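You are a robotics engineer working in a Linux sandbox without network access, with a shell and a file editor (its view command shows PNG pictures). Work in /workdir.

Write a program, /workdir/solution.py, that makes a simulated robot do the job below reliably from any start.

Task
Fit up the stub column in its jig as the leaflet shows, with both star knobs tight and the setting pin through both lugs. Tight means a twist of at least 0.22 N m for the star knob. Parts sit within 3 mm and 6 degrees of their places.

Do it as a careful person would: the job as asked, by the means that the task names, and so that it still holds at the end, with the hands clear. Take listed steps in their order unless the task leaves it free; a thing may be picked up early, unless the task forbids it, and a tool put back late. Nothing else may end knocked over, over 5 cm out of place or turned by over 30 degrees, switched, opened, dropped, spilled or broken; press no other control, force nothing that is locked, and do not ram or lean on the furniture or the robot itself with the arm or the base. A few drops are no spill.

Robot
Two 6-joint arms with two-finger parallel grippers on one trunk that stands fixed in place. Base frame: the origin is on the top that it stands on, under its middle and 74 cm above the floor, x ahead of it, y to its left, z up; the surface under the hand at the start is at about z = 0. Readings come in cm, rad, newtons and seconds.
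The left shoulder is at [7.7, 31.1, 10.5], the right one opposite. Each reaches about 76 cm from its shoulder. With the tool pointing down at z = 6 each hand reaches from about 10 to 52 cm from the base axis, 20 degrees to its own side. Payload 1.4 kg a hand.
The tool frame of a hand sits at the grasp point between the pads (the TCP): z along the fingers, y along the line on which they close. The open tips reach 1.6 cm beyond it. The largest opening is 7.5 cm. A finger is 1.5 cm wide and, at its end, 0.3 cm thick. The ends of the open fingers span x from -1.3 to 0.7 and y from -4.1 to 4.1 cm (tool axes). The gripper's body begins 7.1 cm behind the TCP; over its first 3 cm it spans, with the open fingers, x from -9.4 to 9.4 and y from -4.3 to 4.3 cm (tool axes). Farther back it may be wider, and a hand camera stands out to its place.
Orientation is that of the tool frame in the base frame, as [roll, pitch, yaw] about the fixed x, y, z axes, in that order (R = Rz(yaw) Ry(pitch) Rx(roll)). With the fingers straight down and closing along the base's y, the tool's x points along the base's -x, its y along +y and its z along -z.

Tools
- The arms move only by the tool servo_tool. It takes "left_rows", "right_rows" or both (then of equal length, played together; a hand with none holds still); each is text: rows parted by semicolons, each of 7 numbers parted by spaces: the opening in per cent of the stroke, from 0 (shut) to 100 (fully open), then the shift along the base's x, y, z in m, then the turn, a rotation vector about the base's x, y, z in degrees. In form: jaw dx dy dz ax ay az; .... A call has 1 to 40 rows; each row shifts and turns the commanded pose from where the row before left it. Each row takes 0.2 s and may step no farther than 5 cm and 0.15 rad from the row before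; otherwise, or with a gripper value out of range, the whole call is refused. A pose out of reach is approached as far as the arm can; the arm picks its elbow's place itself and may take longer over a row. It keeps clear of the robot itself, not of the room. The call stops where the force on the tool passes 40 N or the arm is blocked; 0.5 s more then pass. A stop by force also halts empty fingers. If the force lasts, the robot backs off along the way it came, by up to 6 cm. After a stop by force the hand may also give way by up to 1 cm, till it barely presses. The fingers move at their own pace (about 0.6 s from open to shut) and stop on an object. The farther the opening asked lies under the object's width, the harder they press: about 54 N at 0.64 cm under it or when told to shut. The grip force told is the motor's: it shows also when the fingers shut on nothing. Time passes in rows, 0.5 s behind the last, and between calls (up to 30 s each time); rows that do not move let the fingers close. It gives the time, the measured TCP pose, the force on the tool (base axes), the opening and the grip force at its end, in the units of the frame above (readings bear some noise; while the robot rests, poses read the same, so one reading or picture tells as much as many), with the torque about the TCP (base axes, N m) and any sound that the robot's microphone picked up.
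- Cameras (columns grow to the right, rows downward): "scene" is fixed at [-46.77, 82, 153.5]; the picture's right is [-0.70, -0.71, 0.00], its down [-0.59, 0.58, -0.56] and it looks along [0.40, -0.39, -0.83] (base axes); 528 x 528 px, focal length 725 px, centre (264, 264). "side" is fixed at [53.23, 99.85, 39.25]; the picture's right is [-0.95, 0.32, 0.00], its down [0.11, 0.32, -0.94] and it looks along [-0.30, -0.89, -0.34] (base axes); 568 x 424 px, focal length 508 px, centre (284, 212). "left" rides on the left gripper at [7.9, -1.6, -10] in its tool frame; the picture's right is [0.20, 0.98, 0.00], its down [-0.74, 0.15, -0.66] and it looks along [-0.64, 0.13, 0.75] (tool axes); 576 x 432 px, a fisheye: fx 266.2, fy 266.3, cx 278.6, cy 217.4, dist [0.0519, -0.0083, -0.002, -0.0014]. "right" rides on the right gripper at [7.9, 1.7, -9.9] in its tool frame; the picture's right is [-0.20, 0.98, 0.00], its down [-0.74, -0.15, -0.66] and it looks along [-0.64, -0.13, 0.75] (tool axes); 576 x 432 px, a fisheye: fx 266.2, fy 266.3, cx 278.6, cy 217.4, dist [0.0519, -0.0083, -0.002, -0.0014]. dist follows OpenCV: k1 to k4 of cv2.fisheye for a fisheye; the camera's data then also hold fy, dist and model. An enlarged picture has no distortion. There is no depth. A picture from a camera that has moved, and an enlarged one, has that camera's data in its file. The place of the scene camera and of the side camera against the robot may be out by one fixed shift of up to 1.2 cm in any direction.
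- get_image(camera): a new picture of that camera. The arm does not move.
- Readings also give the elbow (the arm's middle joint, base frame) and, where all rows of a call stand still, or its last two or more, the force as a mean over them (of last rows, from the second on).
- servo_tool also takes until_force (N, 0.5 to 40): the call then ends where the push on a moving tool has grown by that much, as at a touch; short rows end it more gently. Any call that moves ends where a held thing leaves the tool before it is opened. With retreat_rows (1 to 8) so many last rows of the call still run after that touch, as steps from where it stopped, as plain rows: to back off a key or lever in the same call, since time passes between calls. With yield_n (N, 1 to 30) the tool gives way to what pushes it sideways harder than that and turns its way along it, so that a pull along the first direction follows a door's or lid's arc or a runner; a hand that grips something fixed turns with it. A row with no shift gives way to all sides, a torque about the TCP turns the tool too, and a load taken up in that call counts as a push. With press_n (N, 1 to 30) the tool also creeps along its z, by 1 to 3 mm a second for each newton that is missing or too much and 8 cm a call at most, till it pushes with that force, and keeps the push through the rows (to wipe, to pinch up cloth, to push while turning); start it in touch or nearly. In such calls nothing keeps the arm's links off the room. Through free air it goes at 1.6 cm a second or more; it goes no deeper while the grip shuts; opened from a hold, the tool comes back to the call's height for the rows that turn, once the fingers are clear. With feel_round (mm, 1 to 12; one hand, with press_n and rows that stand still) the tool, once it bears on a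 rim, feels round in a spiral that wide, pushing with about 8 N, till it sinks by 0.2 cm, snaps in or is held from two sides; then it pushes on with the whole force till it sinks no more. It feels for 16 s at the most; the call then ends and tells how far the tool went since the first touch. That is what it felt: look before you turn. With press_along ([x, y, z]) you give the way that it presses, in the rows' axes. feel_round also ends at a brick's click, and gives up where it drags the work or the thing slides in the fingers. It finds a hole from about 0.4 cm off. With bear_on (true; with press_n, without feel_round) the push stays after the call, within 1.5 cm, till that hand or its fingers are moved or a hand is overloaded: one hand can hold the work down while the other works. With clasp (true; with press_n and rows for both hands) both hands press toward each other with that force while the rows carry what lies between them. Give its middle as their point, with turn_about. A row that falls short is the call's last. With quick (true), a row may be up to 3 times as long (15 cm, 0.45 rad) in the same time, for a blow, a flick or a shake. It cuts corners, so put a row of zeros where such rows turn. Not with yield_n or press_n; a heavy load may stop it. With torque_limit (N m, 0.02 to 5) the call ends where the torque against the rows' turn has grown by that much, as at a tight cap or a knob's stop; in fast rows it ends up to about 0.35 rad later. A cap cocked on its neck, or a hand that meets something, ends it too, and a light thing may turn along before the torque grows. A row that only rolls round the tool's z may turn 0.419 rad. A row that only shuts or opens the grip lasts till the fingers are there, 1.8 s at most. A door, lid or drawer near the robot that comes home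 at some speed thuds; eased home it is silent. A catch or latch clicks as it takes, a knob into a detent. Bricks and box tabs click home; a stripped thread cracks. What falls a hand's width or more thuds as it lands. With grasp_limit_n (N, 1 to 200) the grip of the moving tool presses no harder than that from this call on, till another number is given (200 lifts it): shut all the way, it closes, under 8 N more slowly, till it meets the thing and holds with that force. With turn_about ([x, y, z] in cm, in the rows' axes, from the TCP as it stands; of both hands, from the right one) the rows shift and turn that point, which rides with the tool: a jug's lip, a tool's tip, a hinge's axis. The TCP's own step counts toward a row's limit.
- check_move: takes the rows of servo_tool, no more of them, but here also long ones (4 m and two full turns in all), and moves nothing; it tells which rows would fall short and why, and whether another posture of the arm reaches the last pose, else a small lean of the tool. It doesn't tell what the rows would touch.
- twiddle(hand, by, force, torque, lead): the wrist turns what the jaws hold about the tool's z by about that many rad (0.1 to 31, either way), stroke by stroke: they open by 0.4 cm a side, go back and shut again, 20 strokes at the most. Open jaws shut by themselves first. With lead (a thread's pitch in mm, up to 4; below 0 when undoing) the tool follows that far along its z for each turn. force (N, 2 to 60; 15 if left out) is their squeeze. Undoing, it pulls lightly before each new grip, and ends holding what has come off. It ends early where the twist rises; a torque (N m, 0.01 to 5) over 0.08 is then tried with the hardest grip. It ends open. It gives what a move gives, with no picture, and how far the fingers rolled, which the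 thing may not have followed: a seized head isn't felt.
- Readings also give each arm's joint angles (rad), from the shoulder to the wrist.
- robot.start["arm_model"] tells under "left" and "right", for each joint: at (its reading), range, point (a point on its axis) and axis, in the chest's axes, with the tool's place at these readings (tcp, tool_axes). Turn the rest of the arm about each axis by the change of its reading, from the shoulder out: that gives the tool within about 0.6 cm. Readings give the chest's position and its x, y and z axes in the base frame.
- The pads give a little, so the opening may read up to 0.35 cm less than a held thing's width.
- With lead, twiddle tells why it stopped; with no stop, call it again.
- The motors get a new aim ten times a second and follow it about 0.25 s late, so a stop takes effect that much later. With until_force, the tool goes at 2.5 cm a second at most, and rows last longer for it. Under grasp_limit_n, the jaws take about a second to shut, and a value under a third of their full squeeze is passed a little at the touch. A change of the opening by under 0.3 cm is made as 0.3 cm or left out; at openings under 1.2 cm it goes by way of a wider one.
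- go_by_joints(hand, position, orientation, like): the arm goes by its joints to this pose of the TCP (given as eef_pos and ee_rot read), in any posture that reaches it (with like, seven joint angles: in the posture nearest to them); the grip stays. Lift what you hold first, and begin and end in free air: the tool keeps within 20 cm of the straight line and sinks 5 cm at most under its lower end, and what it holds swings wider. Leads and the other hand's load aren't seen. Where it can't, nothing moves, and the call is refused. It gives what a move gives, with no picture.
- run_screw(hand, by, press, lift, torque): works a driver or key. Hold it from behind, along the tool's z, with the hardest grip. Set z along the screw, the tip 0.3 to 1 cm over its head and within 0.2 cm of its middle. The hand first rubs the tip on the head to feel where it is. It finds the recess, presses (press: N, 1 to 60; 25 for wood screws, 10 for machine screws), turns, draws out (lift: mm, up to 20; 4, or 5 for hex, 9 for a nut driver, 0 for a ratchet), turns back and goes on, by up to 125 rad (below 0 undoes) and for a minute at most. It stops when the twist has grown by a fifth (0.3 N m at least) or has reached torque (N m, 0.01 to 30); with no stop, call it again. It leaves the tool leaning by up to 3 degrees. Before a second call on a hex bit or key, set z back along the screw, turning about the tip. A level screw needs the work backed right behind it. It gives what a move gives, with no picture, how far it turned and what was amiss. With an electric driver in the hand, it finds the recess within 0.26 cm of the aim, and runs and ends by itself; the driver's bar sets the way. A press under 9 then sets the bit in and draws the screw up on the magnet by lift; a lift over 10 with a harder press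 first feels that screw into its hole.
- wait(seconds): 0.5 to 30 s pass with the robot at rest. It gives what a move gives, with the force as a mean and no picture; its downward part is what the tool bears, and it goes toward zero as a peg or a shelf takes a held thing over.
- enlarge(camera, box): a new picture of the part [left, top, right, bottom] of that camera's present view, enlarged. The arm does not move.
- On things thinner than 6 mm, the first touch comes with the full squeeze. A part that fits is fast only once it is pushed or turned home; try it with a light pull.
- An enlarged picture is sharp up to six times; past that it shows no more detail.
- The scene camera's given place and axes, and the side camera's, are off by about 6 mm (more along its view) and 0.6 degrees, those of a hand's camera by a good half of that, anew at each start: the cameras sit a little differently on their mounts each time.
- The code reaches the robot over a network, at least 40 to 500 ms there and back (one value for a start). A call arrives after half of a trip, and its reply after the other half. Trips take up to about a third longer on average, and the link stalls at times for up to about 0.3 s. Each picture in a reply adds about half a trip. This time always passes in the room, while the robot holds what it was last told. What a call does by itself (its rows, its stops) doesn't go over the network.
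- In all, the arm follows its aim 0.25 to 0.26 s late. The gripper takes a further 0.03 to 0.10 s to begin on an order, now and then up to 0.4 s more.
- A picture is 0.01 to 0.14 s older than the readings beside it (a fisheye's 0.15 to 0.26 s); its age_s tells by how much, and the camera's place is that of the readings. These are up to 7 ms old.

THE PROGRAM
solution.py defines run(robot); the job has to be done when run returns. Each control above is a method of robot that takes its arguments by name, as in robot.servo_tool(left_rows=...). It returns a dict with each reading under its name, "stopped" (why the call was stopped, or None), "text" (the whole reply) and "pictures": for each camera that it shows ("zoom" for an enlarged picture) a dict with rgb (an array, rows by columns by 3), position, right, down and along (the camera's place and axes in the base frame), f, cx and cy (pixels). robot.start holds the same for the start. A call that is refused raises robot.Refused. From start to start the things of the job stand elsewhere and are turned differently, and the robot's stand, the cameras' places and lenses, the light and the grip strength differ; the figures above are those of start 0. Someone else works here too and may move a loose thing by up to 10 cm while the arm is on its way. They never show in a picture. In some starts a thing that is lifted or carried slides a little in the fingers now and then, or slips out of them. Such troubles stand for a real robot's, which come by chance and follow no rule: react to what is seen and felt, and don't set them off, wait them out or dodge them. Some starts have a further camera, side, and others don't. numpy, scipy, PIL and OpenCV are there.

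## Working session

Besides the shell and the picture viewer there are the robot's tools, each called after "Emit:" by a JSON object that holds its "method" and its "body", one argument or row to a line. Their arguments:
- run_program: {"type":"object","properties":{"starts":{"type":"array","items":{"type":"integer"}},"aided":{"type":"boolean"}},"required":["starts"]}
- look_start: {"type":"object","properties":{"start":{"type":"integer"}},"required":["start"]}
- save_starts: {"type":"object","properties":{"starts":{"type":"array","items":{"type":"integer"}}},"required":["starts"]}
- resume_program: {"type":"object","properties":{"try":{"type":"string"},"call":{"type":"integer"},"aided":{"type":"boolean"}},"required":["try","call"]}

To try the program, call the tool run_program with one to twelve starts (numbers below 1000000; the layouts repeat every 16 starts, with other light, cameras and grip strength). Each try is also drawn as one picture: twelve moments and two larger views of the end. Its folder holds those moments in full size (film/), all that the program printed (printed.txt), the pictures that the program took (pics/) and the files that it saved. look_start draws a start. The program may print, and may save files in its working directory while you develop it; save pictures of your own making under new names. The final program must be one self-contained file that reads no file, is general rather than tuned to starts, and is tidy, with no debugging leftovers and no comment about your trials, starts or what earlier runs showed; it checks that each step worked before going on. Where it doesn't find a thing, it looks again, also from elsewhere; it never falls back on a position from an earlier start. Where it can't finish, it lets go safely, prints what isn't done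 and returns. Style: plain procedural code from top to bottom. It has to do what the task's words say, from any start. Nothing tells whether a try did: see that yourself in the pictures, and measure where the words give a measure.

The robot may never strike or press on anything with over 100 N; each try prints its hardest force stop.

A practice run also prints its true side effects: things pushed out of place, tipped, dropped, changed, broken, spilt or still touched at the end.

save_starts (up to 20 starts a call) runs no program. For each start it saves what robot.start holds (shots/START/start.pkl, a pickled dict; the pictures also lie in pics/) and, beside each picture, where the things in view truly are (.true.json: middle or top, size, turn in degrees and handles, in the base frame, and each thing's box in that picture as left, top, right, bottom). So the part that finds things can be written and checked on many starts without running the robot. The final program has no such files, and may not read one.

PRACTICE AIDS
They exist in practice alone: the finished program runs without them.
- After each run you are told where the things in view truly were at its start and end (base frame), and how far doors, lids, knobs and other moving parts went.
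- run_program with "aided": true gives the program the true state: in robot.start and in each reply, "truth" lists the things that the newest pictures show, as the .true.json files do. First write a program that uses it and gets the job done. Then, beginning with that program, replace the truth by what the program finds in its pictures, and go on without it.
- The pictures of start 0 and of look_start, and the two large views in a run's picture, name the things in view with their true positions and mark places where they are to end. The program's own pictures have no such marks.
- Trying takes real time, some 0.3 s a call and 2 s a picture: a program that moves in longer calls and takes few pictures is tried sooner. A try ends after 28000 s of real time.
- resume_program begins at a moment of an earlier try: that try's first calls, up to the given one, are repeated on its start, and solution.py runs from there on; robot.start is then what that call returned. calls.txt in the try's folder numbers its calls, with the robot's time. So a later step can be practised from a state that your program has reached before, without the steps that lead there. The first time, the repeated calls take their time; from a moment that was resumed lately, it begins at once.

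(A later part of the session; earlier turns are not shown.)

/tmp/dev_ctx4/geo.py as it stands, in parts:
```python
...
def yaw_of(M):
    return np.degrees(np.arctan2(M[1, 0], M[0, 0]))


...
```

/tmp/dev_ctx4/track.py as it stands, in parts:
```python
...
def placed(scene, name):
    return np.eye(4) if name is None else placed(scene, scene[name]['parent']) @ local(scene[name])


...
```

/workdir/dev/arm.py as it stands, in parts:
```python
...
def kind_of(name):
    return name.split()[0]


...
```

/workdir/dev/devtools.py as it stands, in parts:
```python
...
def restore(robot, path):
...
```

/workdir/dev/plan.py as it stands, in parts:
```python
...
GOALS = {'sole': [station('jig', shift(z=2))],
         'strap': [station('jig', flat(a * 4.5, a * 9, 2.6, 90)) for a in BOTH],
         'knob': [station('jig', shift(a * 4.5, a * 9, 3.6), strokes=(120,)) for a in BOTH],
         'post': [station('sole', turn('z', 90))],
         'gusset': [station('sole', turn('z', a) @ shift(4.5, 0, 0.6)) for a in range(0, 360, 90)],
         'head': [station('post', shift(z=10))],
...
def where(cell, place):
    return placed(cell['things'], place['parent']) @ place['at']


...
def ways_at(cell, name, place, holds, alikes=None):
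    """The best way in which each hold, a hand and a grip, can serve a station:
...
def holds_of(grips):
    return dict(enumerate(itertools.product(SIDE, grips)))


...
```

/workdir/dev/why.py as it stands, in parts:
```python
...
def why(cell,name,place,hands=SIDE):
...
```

```bash
cd /workdir/dev; sed -n 340,642p handle.py; cat devtools.py G
```

```text
    top = tool_now(cell, hand)[2, 3]
    for depth in np.arange(0.6, 3, 0.3):
        rise(cell, hand, -0.3 if depth > 0.7 else -0.6)
        lag = depth - top + tool_now(cell, hand)[2, 3]
        note('  stand', depth, lag, off_goal(cell, name, plan) * (1, 1, 1, 57.3, 57.3, 57.3))
        if lag > 0.45 and depth - lag > 0.3:
            rise(cell, hand, 0.2)
            return
    raise Trouble(f'the {name} did not meet the bench')


def let_go(cell, name, plan, short=np.eye(4)):
    """Opens the fingers, draws them away and makes sure that the thing is seen in its place."""
    things, hand, place = cell['things'], plan['hand'], plan['place']
    at = place['at'] @ plan['to']['alike'] @ short
    away = placed(things, place['parent']) @ at @ inverse(things[name]['at']) @ plan['to']['exit']
    open_to(cell, hand, plan['grip']['opening'])
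    put(things, name, place['parent'], at, place['parent'] and 'strokes' not in place)
    glide(cell, hand, away, 0.7)
    slack = np.inf if not place['parent'] else 2.5 if 'strokes' in place or name == 'pin' else 1
    found = look(cell, hand, name, corners_of(things, name), {name: UNSEATED}, rough=not place['parent'])
    for again in (True, False):
        off = to_twist(inverse(at) @ things[name]['at'])
        note('IN PLACE', name, found, off * (1, 1, 1, 57.3, 57.3, 57.3))
        if (found or 0) > 0.45 and np.linalg.norm(off / (0.35, 0.35, 0.25, 0.07, 0.07, 0.07)) < slack:
            return
        if again:
            found = inspect(cell, name, sides=sides_of(things, name))
    raise Trouble(f'the {name} is not in its place')


def sides_of(things, name):
    """The directions from which a thing's two broad sides are seen, well from above."""
    return np.array([(0, a * 0.7, 0.7) for a in BOTH]) @ turn('z', yaw_of(placed(things, name)))[:3, :3].T


# ---------------------------------------------------------------- the knobs

ON_STUD = doubt(0.03, 0.03, 0.15, 0.3, 0.3, 6)


def twist(cell, hand, axis, degrees, **options):
    """Turns the tool clockwise, as seen from above, about an upright axis through this point."""
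    tool, about = tool_now(cell, hand), pose(axis)
    return sweep(cell, hand, [about @ turn('z', -a) @ inverse(about) @ tool for a in degrees * eased(int(abs(degrees) / 5) + 3)], **options)


def start_thread(cell, name, plan):
    """Sets the knob on its stud and turns it under a light push until a pull no longer lifts it."""
    hand, axis, stroke = plan['hand'], goal_of(cell, plan)[:3, 3], plan['to']['stroke']
    for _ in range(6):
        line_up(cell, name, plan, shift(z=MEETS['knob'] + 0.3), 0.1)
        rise(cell, hand, -1.1)
        twist(cell, hand, axis, stroke)
        low = tool_now(cell, hand)[2, 3]
        rise(cell, hand, 1.5)
        note('  thread', off_goal(cell, name, plan), tool_now(cell, hand)[2, 3] - low)
        if tool_now(cell, hand)[2, 3] - low < 0.35:
            rise(cell, hand, -0.8)
            plan['to']['alike'] = plan['to']['alike'] @ turn('z', -stroke)
            return
        rise(cell, hand, 0.8)
        twist(cell, hand, axis, -stroke)
    raise Trouble(f'the {name} did not take its thread')


def tighten(cell, hand, axis):
    """Turns on by small steps until the twist is about twice the one asked; tells whether it got there."""
    for _ in range(8):
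        twist(cell, hand, axis, 3)
        note('  torque', cell['now'][hand + '_moment'][2], yaw_of(tool_now(cell, hand)))
        if cell['now'][hand + '_moment'][2] > 0.52:
            twist(cell, hand, axis, -1.5)
            return True
    return False


def run_down(cell, name, goal, hand, g, way):
    """Runs a knob down its stud stroke by stroke and tightens it."""
    things, start = cell['things'], where(cell, goal) @ way['alike']
    axis, g = start[:3, 3], dict(g, opening=STROKE)

    def new_grip():
        """Takes the knob's first pair of hollows after the stroke's start; gives how far after it they lie."""
        knob = placed(things, name)
        late = (yaw_of(start) - yaw_of(knob) + 12) % 60 - 12
        put(things, name, 'jig', inverse(placed(things, 'jig')) @ flat(*axis[:2], knob[2, 3], yaw_of(start) - late), False)
        return max(late, 0)

    late = new_grip()
    reach_for(cell, name, hand, g, dict(way, alike=np.eye(4)), {name: ON_STUD})
    for _ in range(50):
        height = placed(things, name)[2, 3] - axis[2]
        width = open_to(cell, hand, 0)
        attach(things, name, hand)
        stopped = twist(cell, hand, axis, way['stroke'] - late, torque_limit=0.3)
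        note('  stroke', way['stroke'] - late, height, width, cell['now'][hand + '_moment'], stopped)
        tight = stopped and height < 0.3 and tighten(cell, hand, axis)
        away, yaw = tool_now(cell, hand) @ way['exit'], yaw_of(placed(things, name))
        late = new_grip()
        open_to(cell, hand, STROKE)
        if tight:
            glide(cell, hand, away)
            return
        twist(cell, hand, axis, wrap(yaw - yaw_of(placed(things, name)) + 90) - 90)
        settle(cell, hand, placed(things, name) @ g['tool'], 0.3)
        if (look(cell, hand, name, unsure={name: ON_STUD}, rough=True) or 0) < 0.35:
            raise Trouble(f'the {name} is not seen on its stud')
        settle(cell, hand, placed(things, name) @ g['tool'], 0.15)
    raise Trouble(f'the {name} does not come tight')


def screw_down(cell, name, goal):
    """Tightens a knob that sits on its thread, with the hand that does it best."""
    holds = holds_of(GRIPS['knob'])
    ways = ways_at(cell, name, dict(goal, strokes=(180, 120, 60)), holds)
    for k in 2 * sorted(ways, key=lambda k: ways[k]['cost'])[:2]:
        note('SCREW', name, holds[k][0], holds[k][1]['lean'], ways[k]['stroke'], ways[k]['cost'])
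        try:
            run_down(cell, name, goal, *holds[k], ways[k])
            return
        except Trouble as trouble:
            note('TROUBLE', trouble)
            back_off(cell, holds[k][0], STROKE)
            attach(cell['things'], name, 'jig')
    raise Trouble(f'the {name} is not tight')


# ---------------------------------------------------------------- the pin

ENTERED = -1.9
LUGS = ('lug 1', 'lug 2')
ASKEW = {'pin': doubt(0.5, 0.06, 0.06, 0, 1.5, 1.5), **{lug: doubt(0.04, 0.04, 0.05, 7, 0.5, 1) for lug in LUGS}}
PINCHES = [grip('lug', (0, 0, 3.55 + toe(a)), 0, a, 0.6, 0.9, abs(a - 20) / 30) for a in (-15, 0, 15, 30, 42, 52, 60, 68)]
PUSHES = [grip('pin', (-5.6, side * (0.7 * sine(a) - 0.3), -1.7), 90 * side, a, 0, 0, abs(a - 20) / 30)
          for a in (-15, 0, 15, 30, 42, 52, 60, 68) for side in BOTH]


def thread_pin(cell, name, plan):
    """Leads the pin through the near lug and just into the far one; farther on, a lifted lug could lock on it.
    In the hole it is kept rather low, and steered only gently."""
    def holes():
        return [apply(inverse(goal_of(cell, plan)) @ placed(cell['things'], lug), (0, 0, 2.6)) for lug in LUGS]

    near = int(holes()[1][0] < 0)
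    line_up(cell, name, plan, shift(-7.6, *holes()[near][1:]), 0.15, (4, 0, 0))
    for reach in np.linspace(-7.1, ENTERED, 10):
        aim = np.r_[reach, holes()[near][1:] - 0.1 * (reach > -5.5) * plan['to']['alike'][2, 1:3], 0, 0, 0]
        limit = np.array([9, 0.06, 0.06, 0.007, 0.007, 0.007]) * (1 if reach > -6 else 9)
        off = off_goal(cell, name, plan)
        glide(cell, plan['hand'], holding_at(cell, name, plan, from_twist(off + np.clip(aim - off, -limit, limit))), 0.3)
        look_at_place(cell, name, plan)
        note('  pin', reach, off_goal(cell, name, plan) * (1, 1, 1, 57.3, 57.3, 57.3), holes()[near])


def touch(cell, name, place, grips, alikes):
    """Brings the handier hand's fingers to a thing in the column, by one of these grips."""
    holds = holds_of(grips)
    ways = ways_at(cell, name, place, holds, alikes)
    if not ways:
        raise Trouble(f'no hand gets to the {name}')
    k = min(ways, key=lambda k: ways[k]['cost'])
    note('TOUCH', name, holds[k][0], holds[k][1]['lean'], ways[k]['cost'])
    reach_for(cell, name, *holds[k], ways[k], ASKEW, place)
    return *holds[k], ways[k]


def right_lug(cell, name):
    """Stands a leaning lug up between the fingers, without gripping it."""
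    place = GOALS['lug'][int(cell['things'][name]['at'][1, 3] > 0)]
    hand, g, way = touch(cell, name, place, PINCHES, ALIKE['lug'])
    open_to(cell, hand, 0.9)
    open_to(cell, hand, g['opening'])
    put(cell['things'], name, 'head', place['at'])
    glide(cell, hand, tool_now(cell, hand) @ way['exit'], 0.7)


def push_pin(cell):
    """Slides the pin toward the middle with the side of the shut fingers. The strokes are short and rising,
    as the lugs lock on a pin whose end is pressed down."""
    things, pin = cell['things'], cell['things']['pin']
    middle = GOALS['pin'][0]['at'] @ turn('z', 180 * (pin['at'][1, 3] > 0))
    short, slack = abs(pin['at'][1, 3]), 0.9
    hand, g, way = touch(cell, 'pin', station('head', middle @ shift(-short), endwise=1), PUSHES, [np.eye(4)])

    def fingers(x, z):
        return placed(things, 'head') @ middle @ shift(x, 0, z) @ g['tool']

    for _ in range(5):
        step = min(short, 0.8)
        glide(cell, hand, fingers(step - short + slack, 1.1), 0.45)
        note('  finger', to_twist(inverse(placed(things, 'head') @ middle) @ tool_now(cell, hand) @ inverse(g['tool'])))
        glide(cell, hand, fingers(-short - 0.2, 1.1), 0.45)
        put(things, 'pin', 'head', middle @ shift(0.8 * step - short))
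        look(cell, hand, 'pin', corners_of(things, 'pin'), ASKEW)
        gain = short + apply(inverse(middle), pin['at'][:3, 3])[0]
        short, slack = short - gain, min(slack + 0.7 * np.clip(step - gain, -0.3, 0.3), 1.15)
        note('  push', step, gain, short, slack, leans_of(things))
        put(things, 'pin', 'head', middle @ shift(-short))
        if short < 0.12 or max(leans_of(things).values()) > 3.5:
            break
        glide(cell, hand, fingers(-short, 0), 0.45)
        settle(cell, hand, fingers(-short, 0), 0.2, tries=3)
    glide(cell, hand, tool_now(cell, hand) @ way['exit'], 0.7)


def leans_of(things):
    return {lug: abs(np.degrees(things[lug]['at'][1, 2])) for lug in LUGS}


def true_up(cell):
    """Sees to it that both lugs stand upright and that the pin is in the middle."""
    things = cell['things']
    for _ in range(10):
        found = inspect(cell, 'pin', ASKEW, sides_of(things, 'pin'))
        leans = leans_of(things)
        note('TRUE', found, leans, things['pin']['at'][:3, 3])
        if found < 0.45:
            continue
        if max(leans.values()) > 3.5:
            right_lug(cell, max(leans, key=leans.get))
        elif abs(things['pin']['at'][1, 3]) > 0.16:
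            push_pin(cell)
        else:
            return
    raise Trouble('the pin is not seen in the middle of two upright lugs')


# ---------------------------------------------------------------- the job

def back_off(cell, hand, opening):
    """Opens a hand and draws it up and back."""
    open_to(cell, hand, opening)
    glide(cell, hand, shift(z=2.5) @ tool_now(cell, hand) @ shift(z=-2.5))


def recover(cell, name, plan):
    """Gets clear after a mishap, and finds the thing again unless it is still in the fingers."""
    hand, place = plan['hand'], plan['place']
    if not still_held(cell, name):
        back_off(cell, hand, plan['grip']['opening'])
        seek(cell, name)
    elif np.linalg.norm(off_goal(cell, name, plan)[:3]) < 8:
        glide(cell, hand, lifted(kind_of(name), place, goal_of(cell, plan), 0.5) @ inverse(cell['things'][name]['at']), 0.7)


def bring(cell, name, goal, stops):
    """Gets a thing to its goal from wherever it is, and begins afresh after a mishap."""
    for _ in range(12):
        plan = choose(cell, name, goal, stops)
        if plan['cost'] == np.inf:
            raise Trouble(f'no hand can bring the {name} to its place')
        place = plan['place']
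        try:
            if not still_held(cell, name):
                pick(cell, name, plan)
            carry(cell, name, plan)
            cell['plan'] = plan, name
            checkpoint(cell, 'carried ' + name)
            if place['parent'] is None:
                stand(cell, name, plan)
            elif 'strokes' in place:
                start_thread(cell, name, plan)
            elif name == 'pin':
                thread_pin(cell, name, plan)
            elif not any(seat(cell, name, plan, attempt) for attempt in range(8)):
                raise Trouble(f'the {name} did not go into its place')
            let_go(cell, name, plan, shift(ENTERED * (name == 'pin'), 0, 0.95 * ('strokes' in place)))
            note('DONE', name, 't', cell['now']['time'])
            if place is goal:
                return
        except Trouble as trouble:
            note('TROUBLE', trouble, cell['now']['stopped'], cell['now']['text'][-300:] if cell['now']['stopped'] else '')
            cell['plan'] = plan, name
            checkpoint(cell, f"trouble {len(cell['failures'])}")
            cell['failures'].append((name, plan['hand'], plan['grip']['lean']))
            recover(cell, name, plan)
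    raise Trouble(f'the {name} could not be brought to its place')


def fit_up(cell):
    """Does the leaflet's steps in their order; among like parts, the hardest place comes first."""
    for kind, goals in GOALS.items():
        goals = [goal for k, goal in enumerate(goals) if (kind, k) not in cell['done'].values()]
        while goals:
            names = [name for name in cell['things'] if kind_of(name) == kind and name not in cell['done']]
            if kind == 'post':
                seek(cell, 'post')
            costs = [{name: choose(cell, name, goal)['cost'] for name in names} for goal in goals]
            k = int(np.argmax([min(cost.values()) for cost in costs]))
            goal, costs = goals.pop(k), costs[k]
            stops = goals if kind == 'gusset' else []
            if min(costs.values()) > 9:
                costs = {name: choose(cell, name, goal, stops)['cost'] for name in names}
            name = min(costs, key=costs.get)
            bring(cell, name, goal, stops)
            if kind == 'knob':
                screw_down(cell, name, goal)
            cell['done'][name] = kind, [g is goal for g in GOALS[kind]].index(True)
            checkpoint(cell, name)
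    true_up(cell)
    for hand in SIDE:
        park(cell, hand)
# dev only: call counting, checkpoints, overlays
import pickle, copy, os, glob, cv2, numpy as np
class Counted:
    def __init__(self, robot, calls=0):
        self._r, self.calls, self.start, self.Refused = robot, calls, robot.start, robot.Refused
    def __getattr__(self, name):
        f = getattr(self._r, name)
        def call(**kw):
            self.calls += 1
            return f(**kw)
        return call
def slim(picture):
    return {k: v for k, v in picture.items() if k not in ('gradients', 'maps')}
def checkpoint(cell, label):
    c = {k: v for k, v in cell.items() if k != 'robot'}
    c['views'] = [dict({k: v for k, v in s.items() if k != 'colours'}, picture=slim(s['picture'])) for s in cell['views']]
    c['now'] = {k: v for k, v in cell['now'].items() if k != 'pictures'}
    c['calls'] = cell['robot'].calls
    pickle.dump(c, open(f'cell_{label}.pkl'.replace(' ', ''), 'wb'))
    with open('log.txt', 'a') as f: print('== checkpoint', label, 'call', c['calls'], 'time', cell['now']['time'], file=f)
def restore(robot, path):
    cell = pickle.load(open(path, 'rb'))
    cell['robot'] = Counted(robot, cell['calls'])
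    from parts import MESH
    for n, t in cell['things'].items():
        if t['mesh'] is not None: t['mesh'] = MESH[n.split()[0]]
    from plan import GOALS, ALIKE, inverse
    for n, (kind, k) in cell['done'].items():
        t = cell['things'][n]
        if kind != 'knob' and 'home' not in t:
            t['home'] = min((GOALS[kind][k]['at'] @ a for a in ALIKE[kind]), key=lambda M: np.abs(M - t['at']).sum())
    return cell
#!/bin/bash
# G run [n]: brief log
grep -v "moved\|^look\|  miss\|  shut\|lined\|jig view\|^mount\|checkpoint\|^  File\|^    \|^$" /workdir/runs/$1/log.txt | tail -${2:-200} | cut -c1-${3:-130}
```

```bash
cd /workdir/dev; cat why.py t4.py; ls /workdir/runs/032_start115 /workdir/runs/032_start123; ./G 032_start115 12; ./G 032_start123 12
```

```text
from t4 import *
import arm
def why(cell,name,place,hands=SIDE):
    kind=kind_of(name); blocks=obstacles(cell,without=[name])
    for hand in hands:
        for g in GRIPS[kind]:
            rows=[]
            for alike,out in itertools.product([a@k for a in ALIKE[kind] for k in [np.eye(4)]+g['skews']],g['exits']):
                M=where(cell,place)@alike; tools=[M@g['tool'],lifted(kind,place,M)@g['tool'],M@g['tool']@out]
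                q=[joints_for(cell[hand],t) for t in tools]
                if any(a is None for a in q): rows.append((-9,'far')); continue
                q=np.array(q); qq=np.vstack([q,q-cell[hand]['offsets']]); r=np.minimum(qq-LOWEST,HIGHEST-qq).min(0)
                b=hand_balls(hand,g['opening'])
                if r.min()<0.03: rows.append((r.min()-1,f'J{r.argmin()+1} {r.min():.2f}')); continue
                gap,berth=(clearance(cell,hand,q,b[m],blocks).min() for m in (b[:,3]==0,b[:,3]>0))
                rows.append((min(gap,berth-.45,r.min()*5),f'J{r.argmin()+1} {r.min():.2f} gap {gap:.2f} berth {berth:.2f} yaw {yaw_of(alike):.0f}'))
            best=max(rows)
            if best[0]>-1.5: print('  ',hand,g['lean'],round(yaw_of(g['tool']@DOWN)),best[1])
if __name__=='__main__':
    for arg in sys.argv[1:]:
        i,kind=arg.split(':'); cell=layout(int(i)); play(cell,kind); name=[n for n in cell['things'] if kind_of(n)==kind]
        
        for n in name:
            if min([w['cost'] for w in ways_at(cell,n,cell['things'][n],dict(enumerate(itertools.product(SIDE,GRIPS[kind])))).values()]+[99])>5: print(arg,'start',n); why(cell,n,cell['things'][n])
        for k,goal in enumerate(GOALS[kind]):
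            if min(choose(cell,n,goal)['cost'] for n in name)>9: print(arg,' goal',k); why(cell,name[0],goal)
from plan import *
import json,glob,sys
JP={0:(32,15),1:(32,-1),2:(32,24),3:(32,25),4:(27,5),5:(32,15),6:(30.4,4.5),7:(31.4,5),8:(32,15),9:(32,15),10:(32,5),11:(33,25),12:(31,-5.5),13:(39.8,15.6),14:(32,15),15:(32,15)}
def layout(i):
    class R: start=pickle.load(open(f'/workdir/shots/{i}/start.pkl','rb'))
    cell=new_cell(R); cell['unseen']=[]; cell['bench']=((GROUND[...,0]>0)&(GROUND[...,0]<70)&(abs(GROUND[...,1])<55)).astype(np.uint8)
    th={}
    for f in glob.glob(f'/workdir/shots/{i}/pics/*.true.json'):
        for t in json.load(open(f))['things']: th[(t['name'],tuple(t['centre']))]=t
    L=lambda n:[flat(*t['centre'][:2],0,t['yaw']) for t in th.values() if t['name']==n]
    T=cell['things']; J=flat(*JP[i],0,-45 if i==13 else 0); T.update(group(cell,'jig',J))
    T.update(group(cell,'rest',L('plate rest')[0]))
    T.update(group(cell,'holder',L('setting pin')[0]@turn('z',90)@shift(-4.25,5.5)))
    T.update(group(cell,'leaflet',flat(43,-13,0,-6) if i==12 else J@shift(22,0)))
    T.update(group(cell,'post',L('square post')[0]))
    for k in(0,1): T.update(group(cell,f'strap {k+1}',L('clamp strap')[k])); T.update(group(cell,f'knob {k+1}',L('star knob')[k]))
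    for h in SIDE: cell[h]['offsets']=np.array([0,0,0,float(os.environ.get('J4',0)),0,float(os.environ.get('J6',0))])
    return cell
def play(cell,upto=None):
    T=cell['things']; out=[]
    for kind,goals in GOALS.items():
        if kind==upto: break
        names=[n for n in T if kind_of(n)==kind]; goals=list(goals)
        while goals:
            k=int(np.argmax([min(choose(cell,n,g)['cost'] for n in names) for g in goals])); goal=goals.pop(k)
            stops=goals if kind=='gusset' else []
            p,n=min(((choose(cell,n,goal),n) for n in names),key=lambda e:e[0]['cost'])
            if p['cost']>9: p,n=min(((choose(cell,n,goal,stops),n) for n in names),key=lambda e:e[0]['cost'])
            names.remove(n); s=''
            for leg in range(3):
                if p['cost']==np.inf: s+='FAIL'; break
                s+=f"{p['hand'][0]}{p['grip']['lean']}{'/%d'%p['to']['stroke'] if p['to']['stroke'] else ''}({p['cost']:.0f})"
                if p['place'] is goal: break
                T[n].update(p['place']); s+='>' if p['place']['parent'] else '_'; p=choose(cell,n,goal,stops)
            T[n].update(parent=goal['parent'],at=goal['at']); out.append(kind[:2]+':'+s)
    return out
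if __name__=='__main__':
  for i in (map(int,sys.argv[1:]) if sys.argv[1:] else range(16)):
    t0=time.time(); print(i,' '.join(play(layout(i))),f'{time.time()-t0:.0f}s',flush=True)
/workdir/runs/032_start115:
calls.txt
cell_carriedknob1.pkl
cell_carriedknob2.pkl
cell_carriedpost.pkl
cell_carriedsole.pkl
cell_carriedstrap1.pkl
cell_carriedstrap2.pkl
cell_fail.pkl
cell_knob1.pkl
cell_knob2.pkl
cell_post.pkl
cell_sole.pkl
cell_strap1.pkl
cell_strap2.pkl
cell_survey.pkl
cell_trouble0.pkl
film
film.png
log.txt
pics
printed.txt
snaps
solution.py

/workdir/runs/032_start123:
calls.txt
cell_carriedknob1.pkl
cell_carriedknob2.pkl
cell_carriedpost.pkl
cell_carriedsole.pkl
cell_carriedstrap1.pkl
cell_carriedstrap2.pkl
cell_fail.pkl
cell_knob1.pkl
cell_knob2.pkl
cell_post.pkl
cell_sole.pkl
cell_strap1.pkl
cell_strap2.pkl
cell_survey.pkl
cell_trouble0.pkl
cell_trouble1.pkl
cell_trouble2.pkl
film
film.png
log.txt
pics
printed.txt
snaps
solution.py
post tabs [0.49 0.27]
post tabs [0.52 0.18]
post tabs [0.44 0.26]
AGAIN post post 0.66 0.66
  gripped [ 0.07 -0.    0.05 -0.03  0.2   0.16]
  seat 0 [-0.09  0.15  0.03 -0.18  0.12  0.33] [-1.0, -0.3, -1.5]
  seat seen [ 0.05  0.03 -0.   -0.58  0.11 -0.04]
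AGAIN post post 0.64 0.65
IN PLACE post 0.64 [ 0.04  0.07 -0.04 -0.04  0.08  0.09]
DONE post t 1194.5
Traceback (most recent call last):
arm.Trouble: no hand can bring the gusset 1 to its place
post tabs [0.72 0.2 ]
post tabs [0.59 0.25]
AGAIN post post 0.56 0.56
  gripped [-0.1   0.   -0.04 -0.13  0.2   0.13]
AGAIN post post 0.53 0.54
  seat 0 [ 0.    0.03 -0.08  0.01  0.06  0.34] [2.4, -1.7, -2.1]
  seat seen [-0.03 -0.   -0.05 -0.03  0.28  0.43]
AGAIN post post 0.64 0.64
IN PLACE post 0.64 [-0.04 -0.01 -0.03  0.03  0.05  0.28]
DONE post t 1206.0
Traceback (most recent call last):
arm.Trouble: no hand can bring the gusset 1 to its place
```

```bash
cd /workdir/dev; cat > /tmp/g1.py <<'E'
import sys; sys.path.insert(0,'/workdir/dev')
from why import *
from devtools import restore
class R: start=None; Refused=Exception
for run in sys.argv[1:]:
    cell=restore(R,f'/workdir/runs/{run}/cell_fail.pkl'); T=cell['things']
    print(run, {h:cell[h]['offsets'] for h in SIDE}, cell['unseen'])
    for n in T:
        if n not in SIDE: print('  ',n,placed(T,n)[:3,3],round(yaw_of(placed(T,n))))
    holds=holds_of(GRIPS['gusset'])
    for n in T:
        if kind_of(n) in('gusset',):
            w=ways_at(cell,n,T[n],holds); print(n,[(holds[k][0][0],holds[k][1]['lean'],round(yaw_of(holds[k][1]['tool']@DOWN)),round(v['cost'],1)) for k,v in w.items()])
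    for g in GOALS['gusset']:
        w=ways_at(cell,'gusset 1',g,holds); print('goal',where(cell,g)[:2,3],[(holds[k][0][0],holds[k][1]['lean'],round(yaw_of(holds[k][1]['tool']@DOWN)),round(v['cost'],1)) for k,v in w.items()])
E
cd /tmp; python g1.py 032_start115 032_start123
```

```text
032_start115 {'left': array([-0.  , -0.  ,  0.  , -0.02, -0.01,  0.02]), 'right': array([-0.  ,  0.01, -0.01, -0.05,  0.  ,  0.08])} []
   jig [31.95 25.05  0.  ] 0
   rest [39.84 53.27  0.  ] -90
   sole [31.96 25.05  2.  ] 0
   head [47.62 53.29  2.  ] -90
   holder [22.07 -6.07  0.  ] 21
   gusset 1 [15.43 -0.57  2.  ] -159
   gusset 2 [17.21 -5.24  2.  ] -159
   gusset 3 [18.99 -9.92  2.  ] -159
   gusset 4 [ 20.77 -14.59   2.  ] -159
   lug 1 [23.37  2.46  2.  ] 21
   lug 2 [25.15 -2.22  2.  ] 21
   pin [28.   -9.69  3.43] 21
   leaflet [56.26 28.76  0.  ] -1
   post [32.03 25.    1.97] -90
   strap 1 [27.41 16.04  2.6 ] -90
   knob 1 [36.46 34.03  3.59] 99
   knob 2 [27.43 16.06  3.54] 37
   strap 2 [36.47 34.    2.6 ] 90
gusset 1 [('l', -24, 180, np.float64(2.4)), ('l', -12, 180, np.float64(1.8)), ('l', 0, 180, np.float64(1.4)), ('l', 12, 180, np.float64(1.9)), ('l', 24, 180, np.float64(2.9)), ('l', -10, 0, np.float64(2.3)), ('l', 0, 0, np.float64(1.7)), ('l', 7, 0, np.float64(2.6)), ('l', 11, 0, np.float64(2.9)), ('r', -12, 180, np.float64(2.5)), ('r', 0, 180, np.float64(1.4)), ('r', 12, 180, np.float64(1.8))]
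gusset 2 [('l', -24, 180, np.float64(2.7)), ('l', -12, 180, np.float64(2.0)), ('l', 0, 180, np.float64(1.6)), ('l', 12, 180, np.float64(2.1)), ('l', 24, 180, np.float64(2.7)), ('l', -20, 0, np.float64(4.5)), ('l', -10, 0, np.float64(2.5)), ('l', 0, 0, np.float64(1.8)), ('l', 7, 0, np.float64(2.8)), ('l', 11, 0, np.float64(3.1)), ('r', 38, 180, np.float64(3.4)), ('r', 45, 180, np.float64(2.8)), ('r', 54, 180, np.float64(3.3)), ('r', -12, 180, np.float64(2.2)), ('r', 0, 180, np.float64(1.3)), ('r', 12, 180, np.float64(1.4)), ('r', 24, 180, np.float64(1.9))]
gusset 3 [('l', -24, 180, np.float64(4.9)), ('l', -12, 180, np.float64(3.2)), ('l', 0, 180, np.float64(2.6)), ('l', 12, 180, np.float64(4.0)), ('l', -10, 0, np.float64(4.1)), ('l', 0, 0, np.float64(3.0)), ('l', 7, 0, np.float64(4.0)), ('l', 11, 0, np.float64(4.3)), ('r', 38, 180, np.float64(1.2)), ('r', 45, 180, np.float64(1.0)), ('r', 54, 180, np.float64(1.6)), ('r', -12, 180, np.float64(2.1)), ('r', 0, 180, np.float64(1.2)), ('r', 12, 180, np.float64(1.3)), ('r', 24, 180, np.float64(1.5))]
gusset 4 [('r', 38, 180, np.float64(1.2)), ('r', 45, 180, np.float64(1.5)), ('r', -12, 180, np.float64(2.0)), ('r', 0, 180, np.float64(1.2)), ('r', 12, 180, np.float64(1.3)), ('r', 24, 180, np.float64(1.4))]
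goal [36.46 25.01] [('l', -10, 0, np.float64(4.1)), ('l', 0, 0, np.float64(2.3)), ('l', 7, 0, np.float64(3.8))]
goal [32.   29.55] [('l', 38, 180, np.float64(3.4)), ('l', 45, 180, np.float64(4.8)), ('l', -20, 0, np.float64(2.7)), ('l', -10, 0, np.float64(2.4)), ('l', 0, 0, np.float64(2.4)), ('l', 7, 0, np.float64(4.2))]
goal [27.46 25.09] []
goal [31.92 20.55] [('l', -20, 0, np.float64(3.3)), ('l', -10, 0, np.float64(2.6)), ('l', 0, 0, np.float64(2.4)), ('l', 7, 0, np.float64(4.3)), ('r', 38, 180, np.float64(2.9)), ('r', 45, 180, np.float64(1.2)), ('r', 54, 180, np.float64(1.6))]
032_start123 {'left': array([ 0.  , -0.01, -0.  ,  0.14,  0.03, -0.02]), 'right': array([-0.  ,  0.02, -0.03,  0.02, -0.02,  0.02])} []
   jig [32.04 25.14  0.  ] 0
   rest [36.42 50.74  0.  ] -88
   sole [32.03 25.12  2.01] 0
   head [44.19 51.    2.  ] -88
   holder [21.8  -5.68  0.  ] 36
   gusset 1 [13.96 -2.11  2.  ] -144
   gusset 2 [16.89 -6.16  2.  ] -144
   gusset 3 [ 19.83 -10.2    2.  ] -144
   gusset 4 [ 22.77 -14.25   2.  ] -144
   lug 1 [20.84  2.88  2.  ] 36
   lug 2 [23.77 -1.16  2.  ] 36
   pin [28.47 -7.64  3.43] 36
   leaflet [53.77 21.71  0.  ] 1
   post [32.02 25.16  1.98] -90
   strap 1 [36.54 34.14  2.6 ] 90
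   strap 2 [27.52 16.16  2.6 ] -90
   knob 1 [27.51 16.14  3.58] 40
   knob 2 [36.54 34.13  3.59] 103
gusset 1 [('l', -24, 180, np.float64(2.3)), ('l', -12, 180, np.float64(1.8)), ('l', 0, 180, np.float64(1.8)), ('l', -10, 0, np.float64(3.3)), ('l', 0, 0, np.float64(1.9)), ('l', 7, 0, np.float64(2.6)), ('l', 11, 0, np.float64(2.8)), ('r', 38, 180, np.float64(2.9)), ('r', 45, 180, np.float64(2.3)), ('r', -12, 180, np.float64(2.3)), ('r', 0, 180, np.float64(1.4)), ('r', 12, 180, np.float64(1.8)), ('r', 24, 180, np.float64(2.1))]
gusset 2 [('l', -24, 180, np.float64(2.3)), ('l', -12, 180, np.float64(1.8)), ('l', 0, 180, np.float64(1.7)), ('l', 12, 180, np.float64(2.8)), ('l', -10, 0, np.float64(2.9)), ('l', 0, 0, np.float64(1.9)), ('l', 7, 0, np.float64(2.6)), ('l', 11, 0, np.float64(2.9)), ('r', 38, 180, np.float64(1.1)), ('r', 45, 180, np.float64(1.0)), ('r', 54, 180, np.float64(1.6)), ('r', -12, 180, np.float64(2.1)), ('r', 0, 180, np.float64(1.2)), ('r', 12, 180, np.float64(1.3)), ('r', 24, 180, np.float64(1.5))]
gusset 3 [('l', -24, 180, np.float64(2.2)), ('l', -12, 180, np.float64(1.9)), ('l', 0, 180, np.float64(1.9)), ('l', 0, 0, np.float64(2.5)), ('l', 7, 0, np.float64(3.1)), ('l', 11, 0, np.float64(3.2)), ('r', 38, 180, np.float64(1.1)), ('r', 45, 180, np.float64(1.0)), ('r', 54, 180, np.float64(1.9)), ('r', -12, 180, np.float64(2.0)), ('r', 0, 180, np.float64(1.1)), ('r', 12, 180, np.float64(1.2)), ('r', 24, 180, np.float64(1.4))]
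gusset 4 [('l', -24, 180, np.float64(2.3)), ('l', -12, 180, np.float64(2.6)), ('l', 11, 0, np.float64(5.0)), ('r', 38, 180, np.float64(1.5)), ('r', 45, 180, np.float64(1.7)), ('r', -12, 180, np.float64(2.0)), ('r', 0, 180, np.float64(1.1)), ('r', 12, 180, np.float64(1.2)), ('r', 24, 180, np.float64(1.5))]
goal [36.53 25.11] [('l', -10, 0, np.float64(3.2)), ('l', 0, 0, np.float64(2.2)), ('l', 7, 0, np.float64(3.7))]
goal [32.04 29.63] [('l', 38, 180, np.float64(5.8)), ('l', -20, 0, np.float64(2.8)), ('l', -10, 0, np.float64(2.5)), ('l', 0, 0, np.float64(2.4)), ('l', 7, 0, np.float64(4.4))]
goal [27.53 25.14] []
goal [32.01 20.63] [('l', -20, 0, np.float64(3.3)), ('l', -10, 0, np.float64(2.6)), ('l', 0, 0, np.float64(2.3)), ('l', 7, 0, np.float64(4.1)), ('r', 38, 180, np.float64(2.3)), ('r', 45, 180, np.float64(1.1)), ('r', 54, 180, np.float64(1.5))]
```

```bash
cd /workdir/dev; cat > /tmp/g2.py <<'E'
import sys; sys.path.insert(0,'/workdir/dev')
from why import *
from devtools import restore
class R: start=None; Refused=Exception
for run in sys.argv[1:]:
    cell=restore(R,f'/workdir/runs/{run}/cell_fail.pkl'); T=cell['things']
    why(cell,'gusset 1',GOALS['gusset'][2])
E
cd /tmp; python g2.py 032_start115 032_start123; cd /workdir/dev; python t4.py 2 3 11; cat drawl.py
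```

```text
   left 38 180 J3 0.47 gap 0.22 berth 0.40 yaw 0
   left 45 180 J3 0.37 gap 0.69 berth 0.00 yaw 0
   left 54 180 J3 0.23 gap -0.59 berth -0.59 yaw 0
   left -24 180 J4 -0.10
   left 24 180 J4 0.59 gap -0.98 berth 1.87 yaw 0
   left 38 180 J3 0.45 gap 0.13 berth 0.49 yaw 0
   left 45 180 J3 0.36 gap 0.60 berth 0.09 yaw 0
   left 54 180 J3 0.25 gap -0.43 berth -0.43 yaw 0
   left -24 180 J4 -0.07
   left 24 180 J4 0.50 gap -0.98 berth 1.97 yaw 0
2 so:l0(2) st:l0(2) st:l40(14)_l0(2) kn:l0/120(3) kn:r36(9)_l0/120(4) po:l15(2) gu:l45(8)>l0(5) gu:l45(4) gu:l45(4) gu:r45(4) he:l12(3) lu:r52(5) lu:r52(5) pi:l32(3) 20s
3 so:l0(2) st:l0(3) st:l12(3) kn:l0/120(3) kn:l12/120(7) po:l45(2) gu:l38(12) gu:l0(4) gu:l0(5) gu:r45(3) he:l12(4) lu:r58(5) lu:r52(5) pi:r32(4) 25s
11 so:l0(2) st:l0(2) st:l0(2) kn:l0/120(3) kn:l24/120(7) po:l45(5) gu:r0(8)_l45(4) gu:l0(4) gu:l0(4) gu:r45(2) he:l0(3) lu:r58(5) lu:l0(10)_r52(6) pi:r32(4) 18s
from t4 import *
ims=[]
for i in range(16):
    cell=layout(i); T=cell['things']; im=np.full((330,480,3),255,np.uint8); S=3.4
    px=lambda P:np.c_[260-S*P[:,1],320-S*(P[:,0]+10)].astype(np.int32)
    for n,t in T.items():
        if t['mesh'] is None: continue
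        M=placed(T,n)
        for e in t['mesh']['edges']:
            p=px(apply(M,e)); cv2.line(im,tuple(p[0]),tuple(p[1]),{'post':(0,0,255),'knob':(0,0,255),'pin':(0,160,200),'leaflet':(200,200,200)}.get(kind_of(n),(60,60,60)),1)
    for s in BOTH:
        c=px(np.array([[6,30*s,0.]]))[0]; cv2.circle(im,tuple(c),int(5.5*S),(255,0,0),1); cv2.circle(im,tuple(c),int(44*S),(255,200,200),1)
    cv2.putText(im,str(i),(5,20),0,.7,(0,0,0),2); ims.append(im)
    f=lambda n:'%s(%.0f,%.0f,%.0f)'%(n[:2],*placed(T,n)[:2,3],yaw_of(placed(T,n)))
    print(i,*[f(n) for n in ('jig','rest','holder','post','strap 1','strap 2','knob 1','knob 2')])
cv2.imwrite('/tmp/a.png',np.vstack([np.hstack(ims[i:i+4]) for i in range(0,16,4)]))
```

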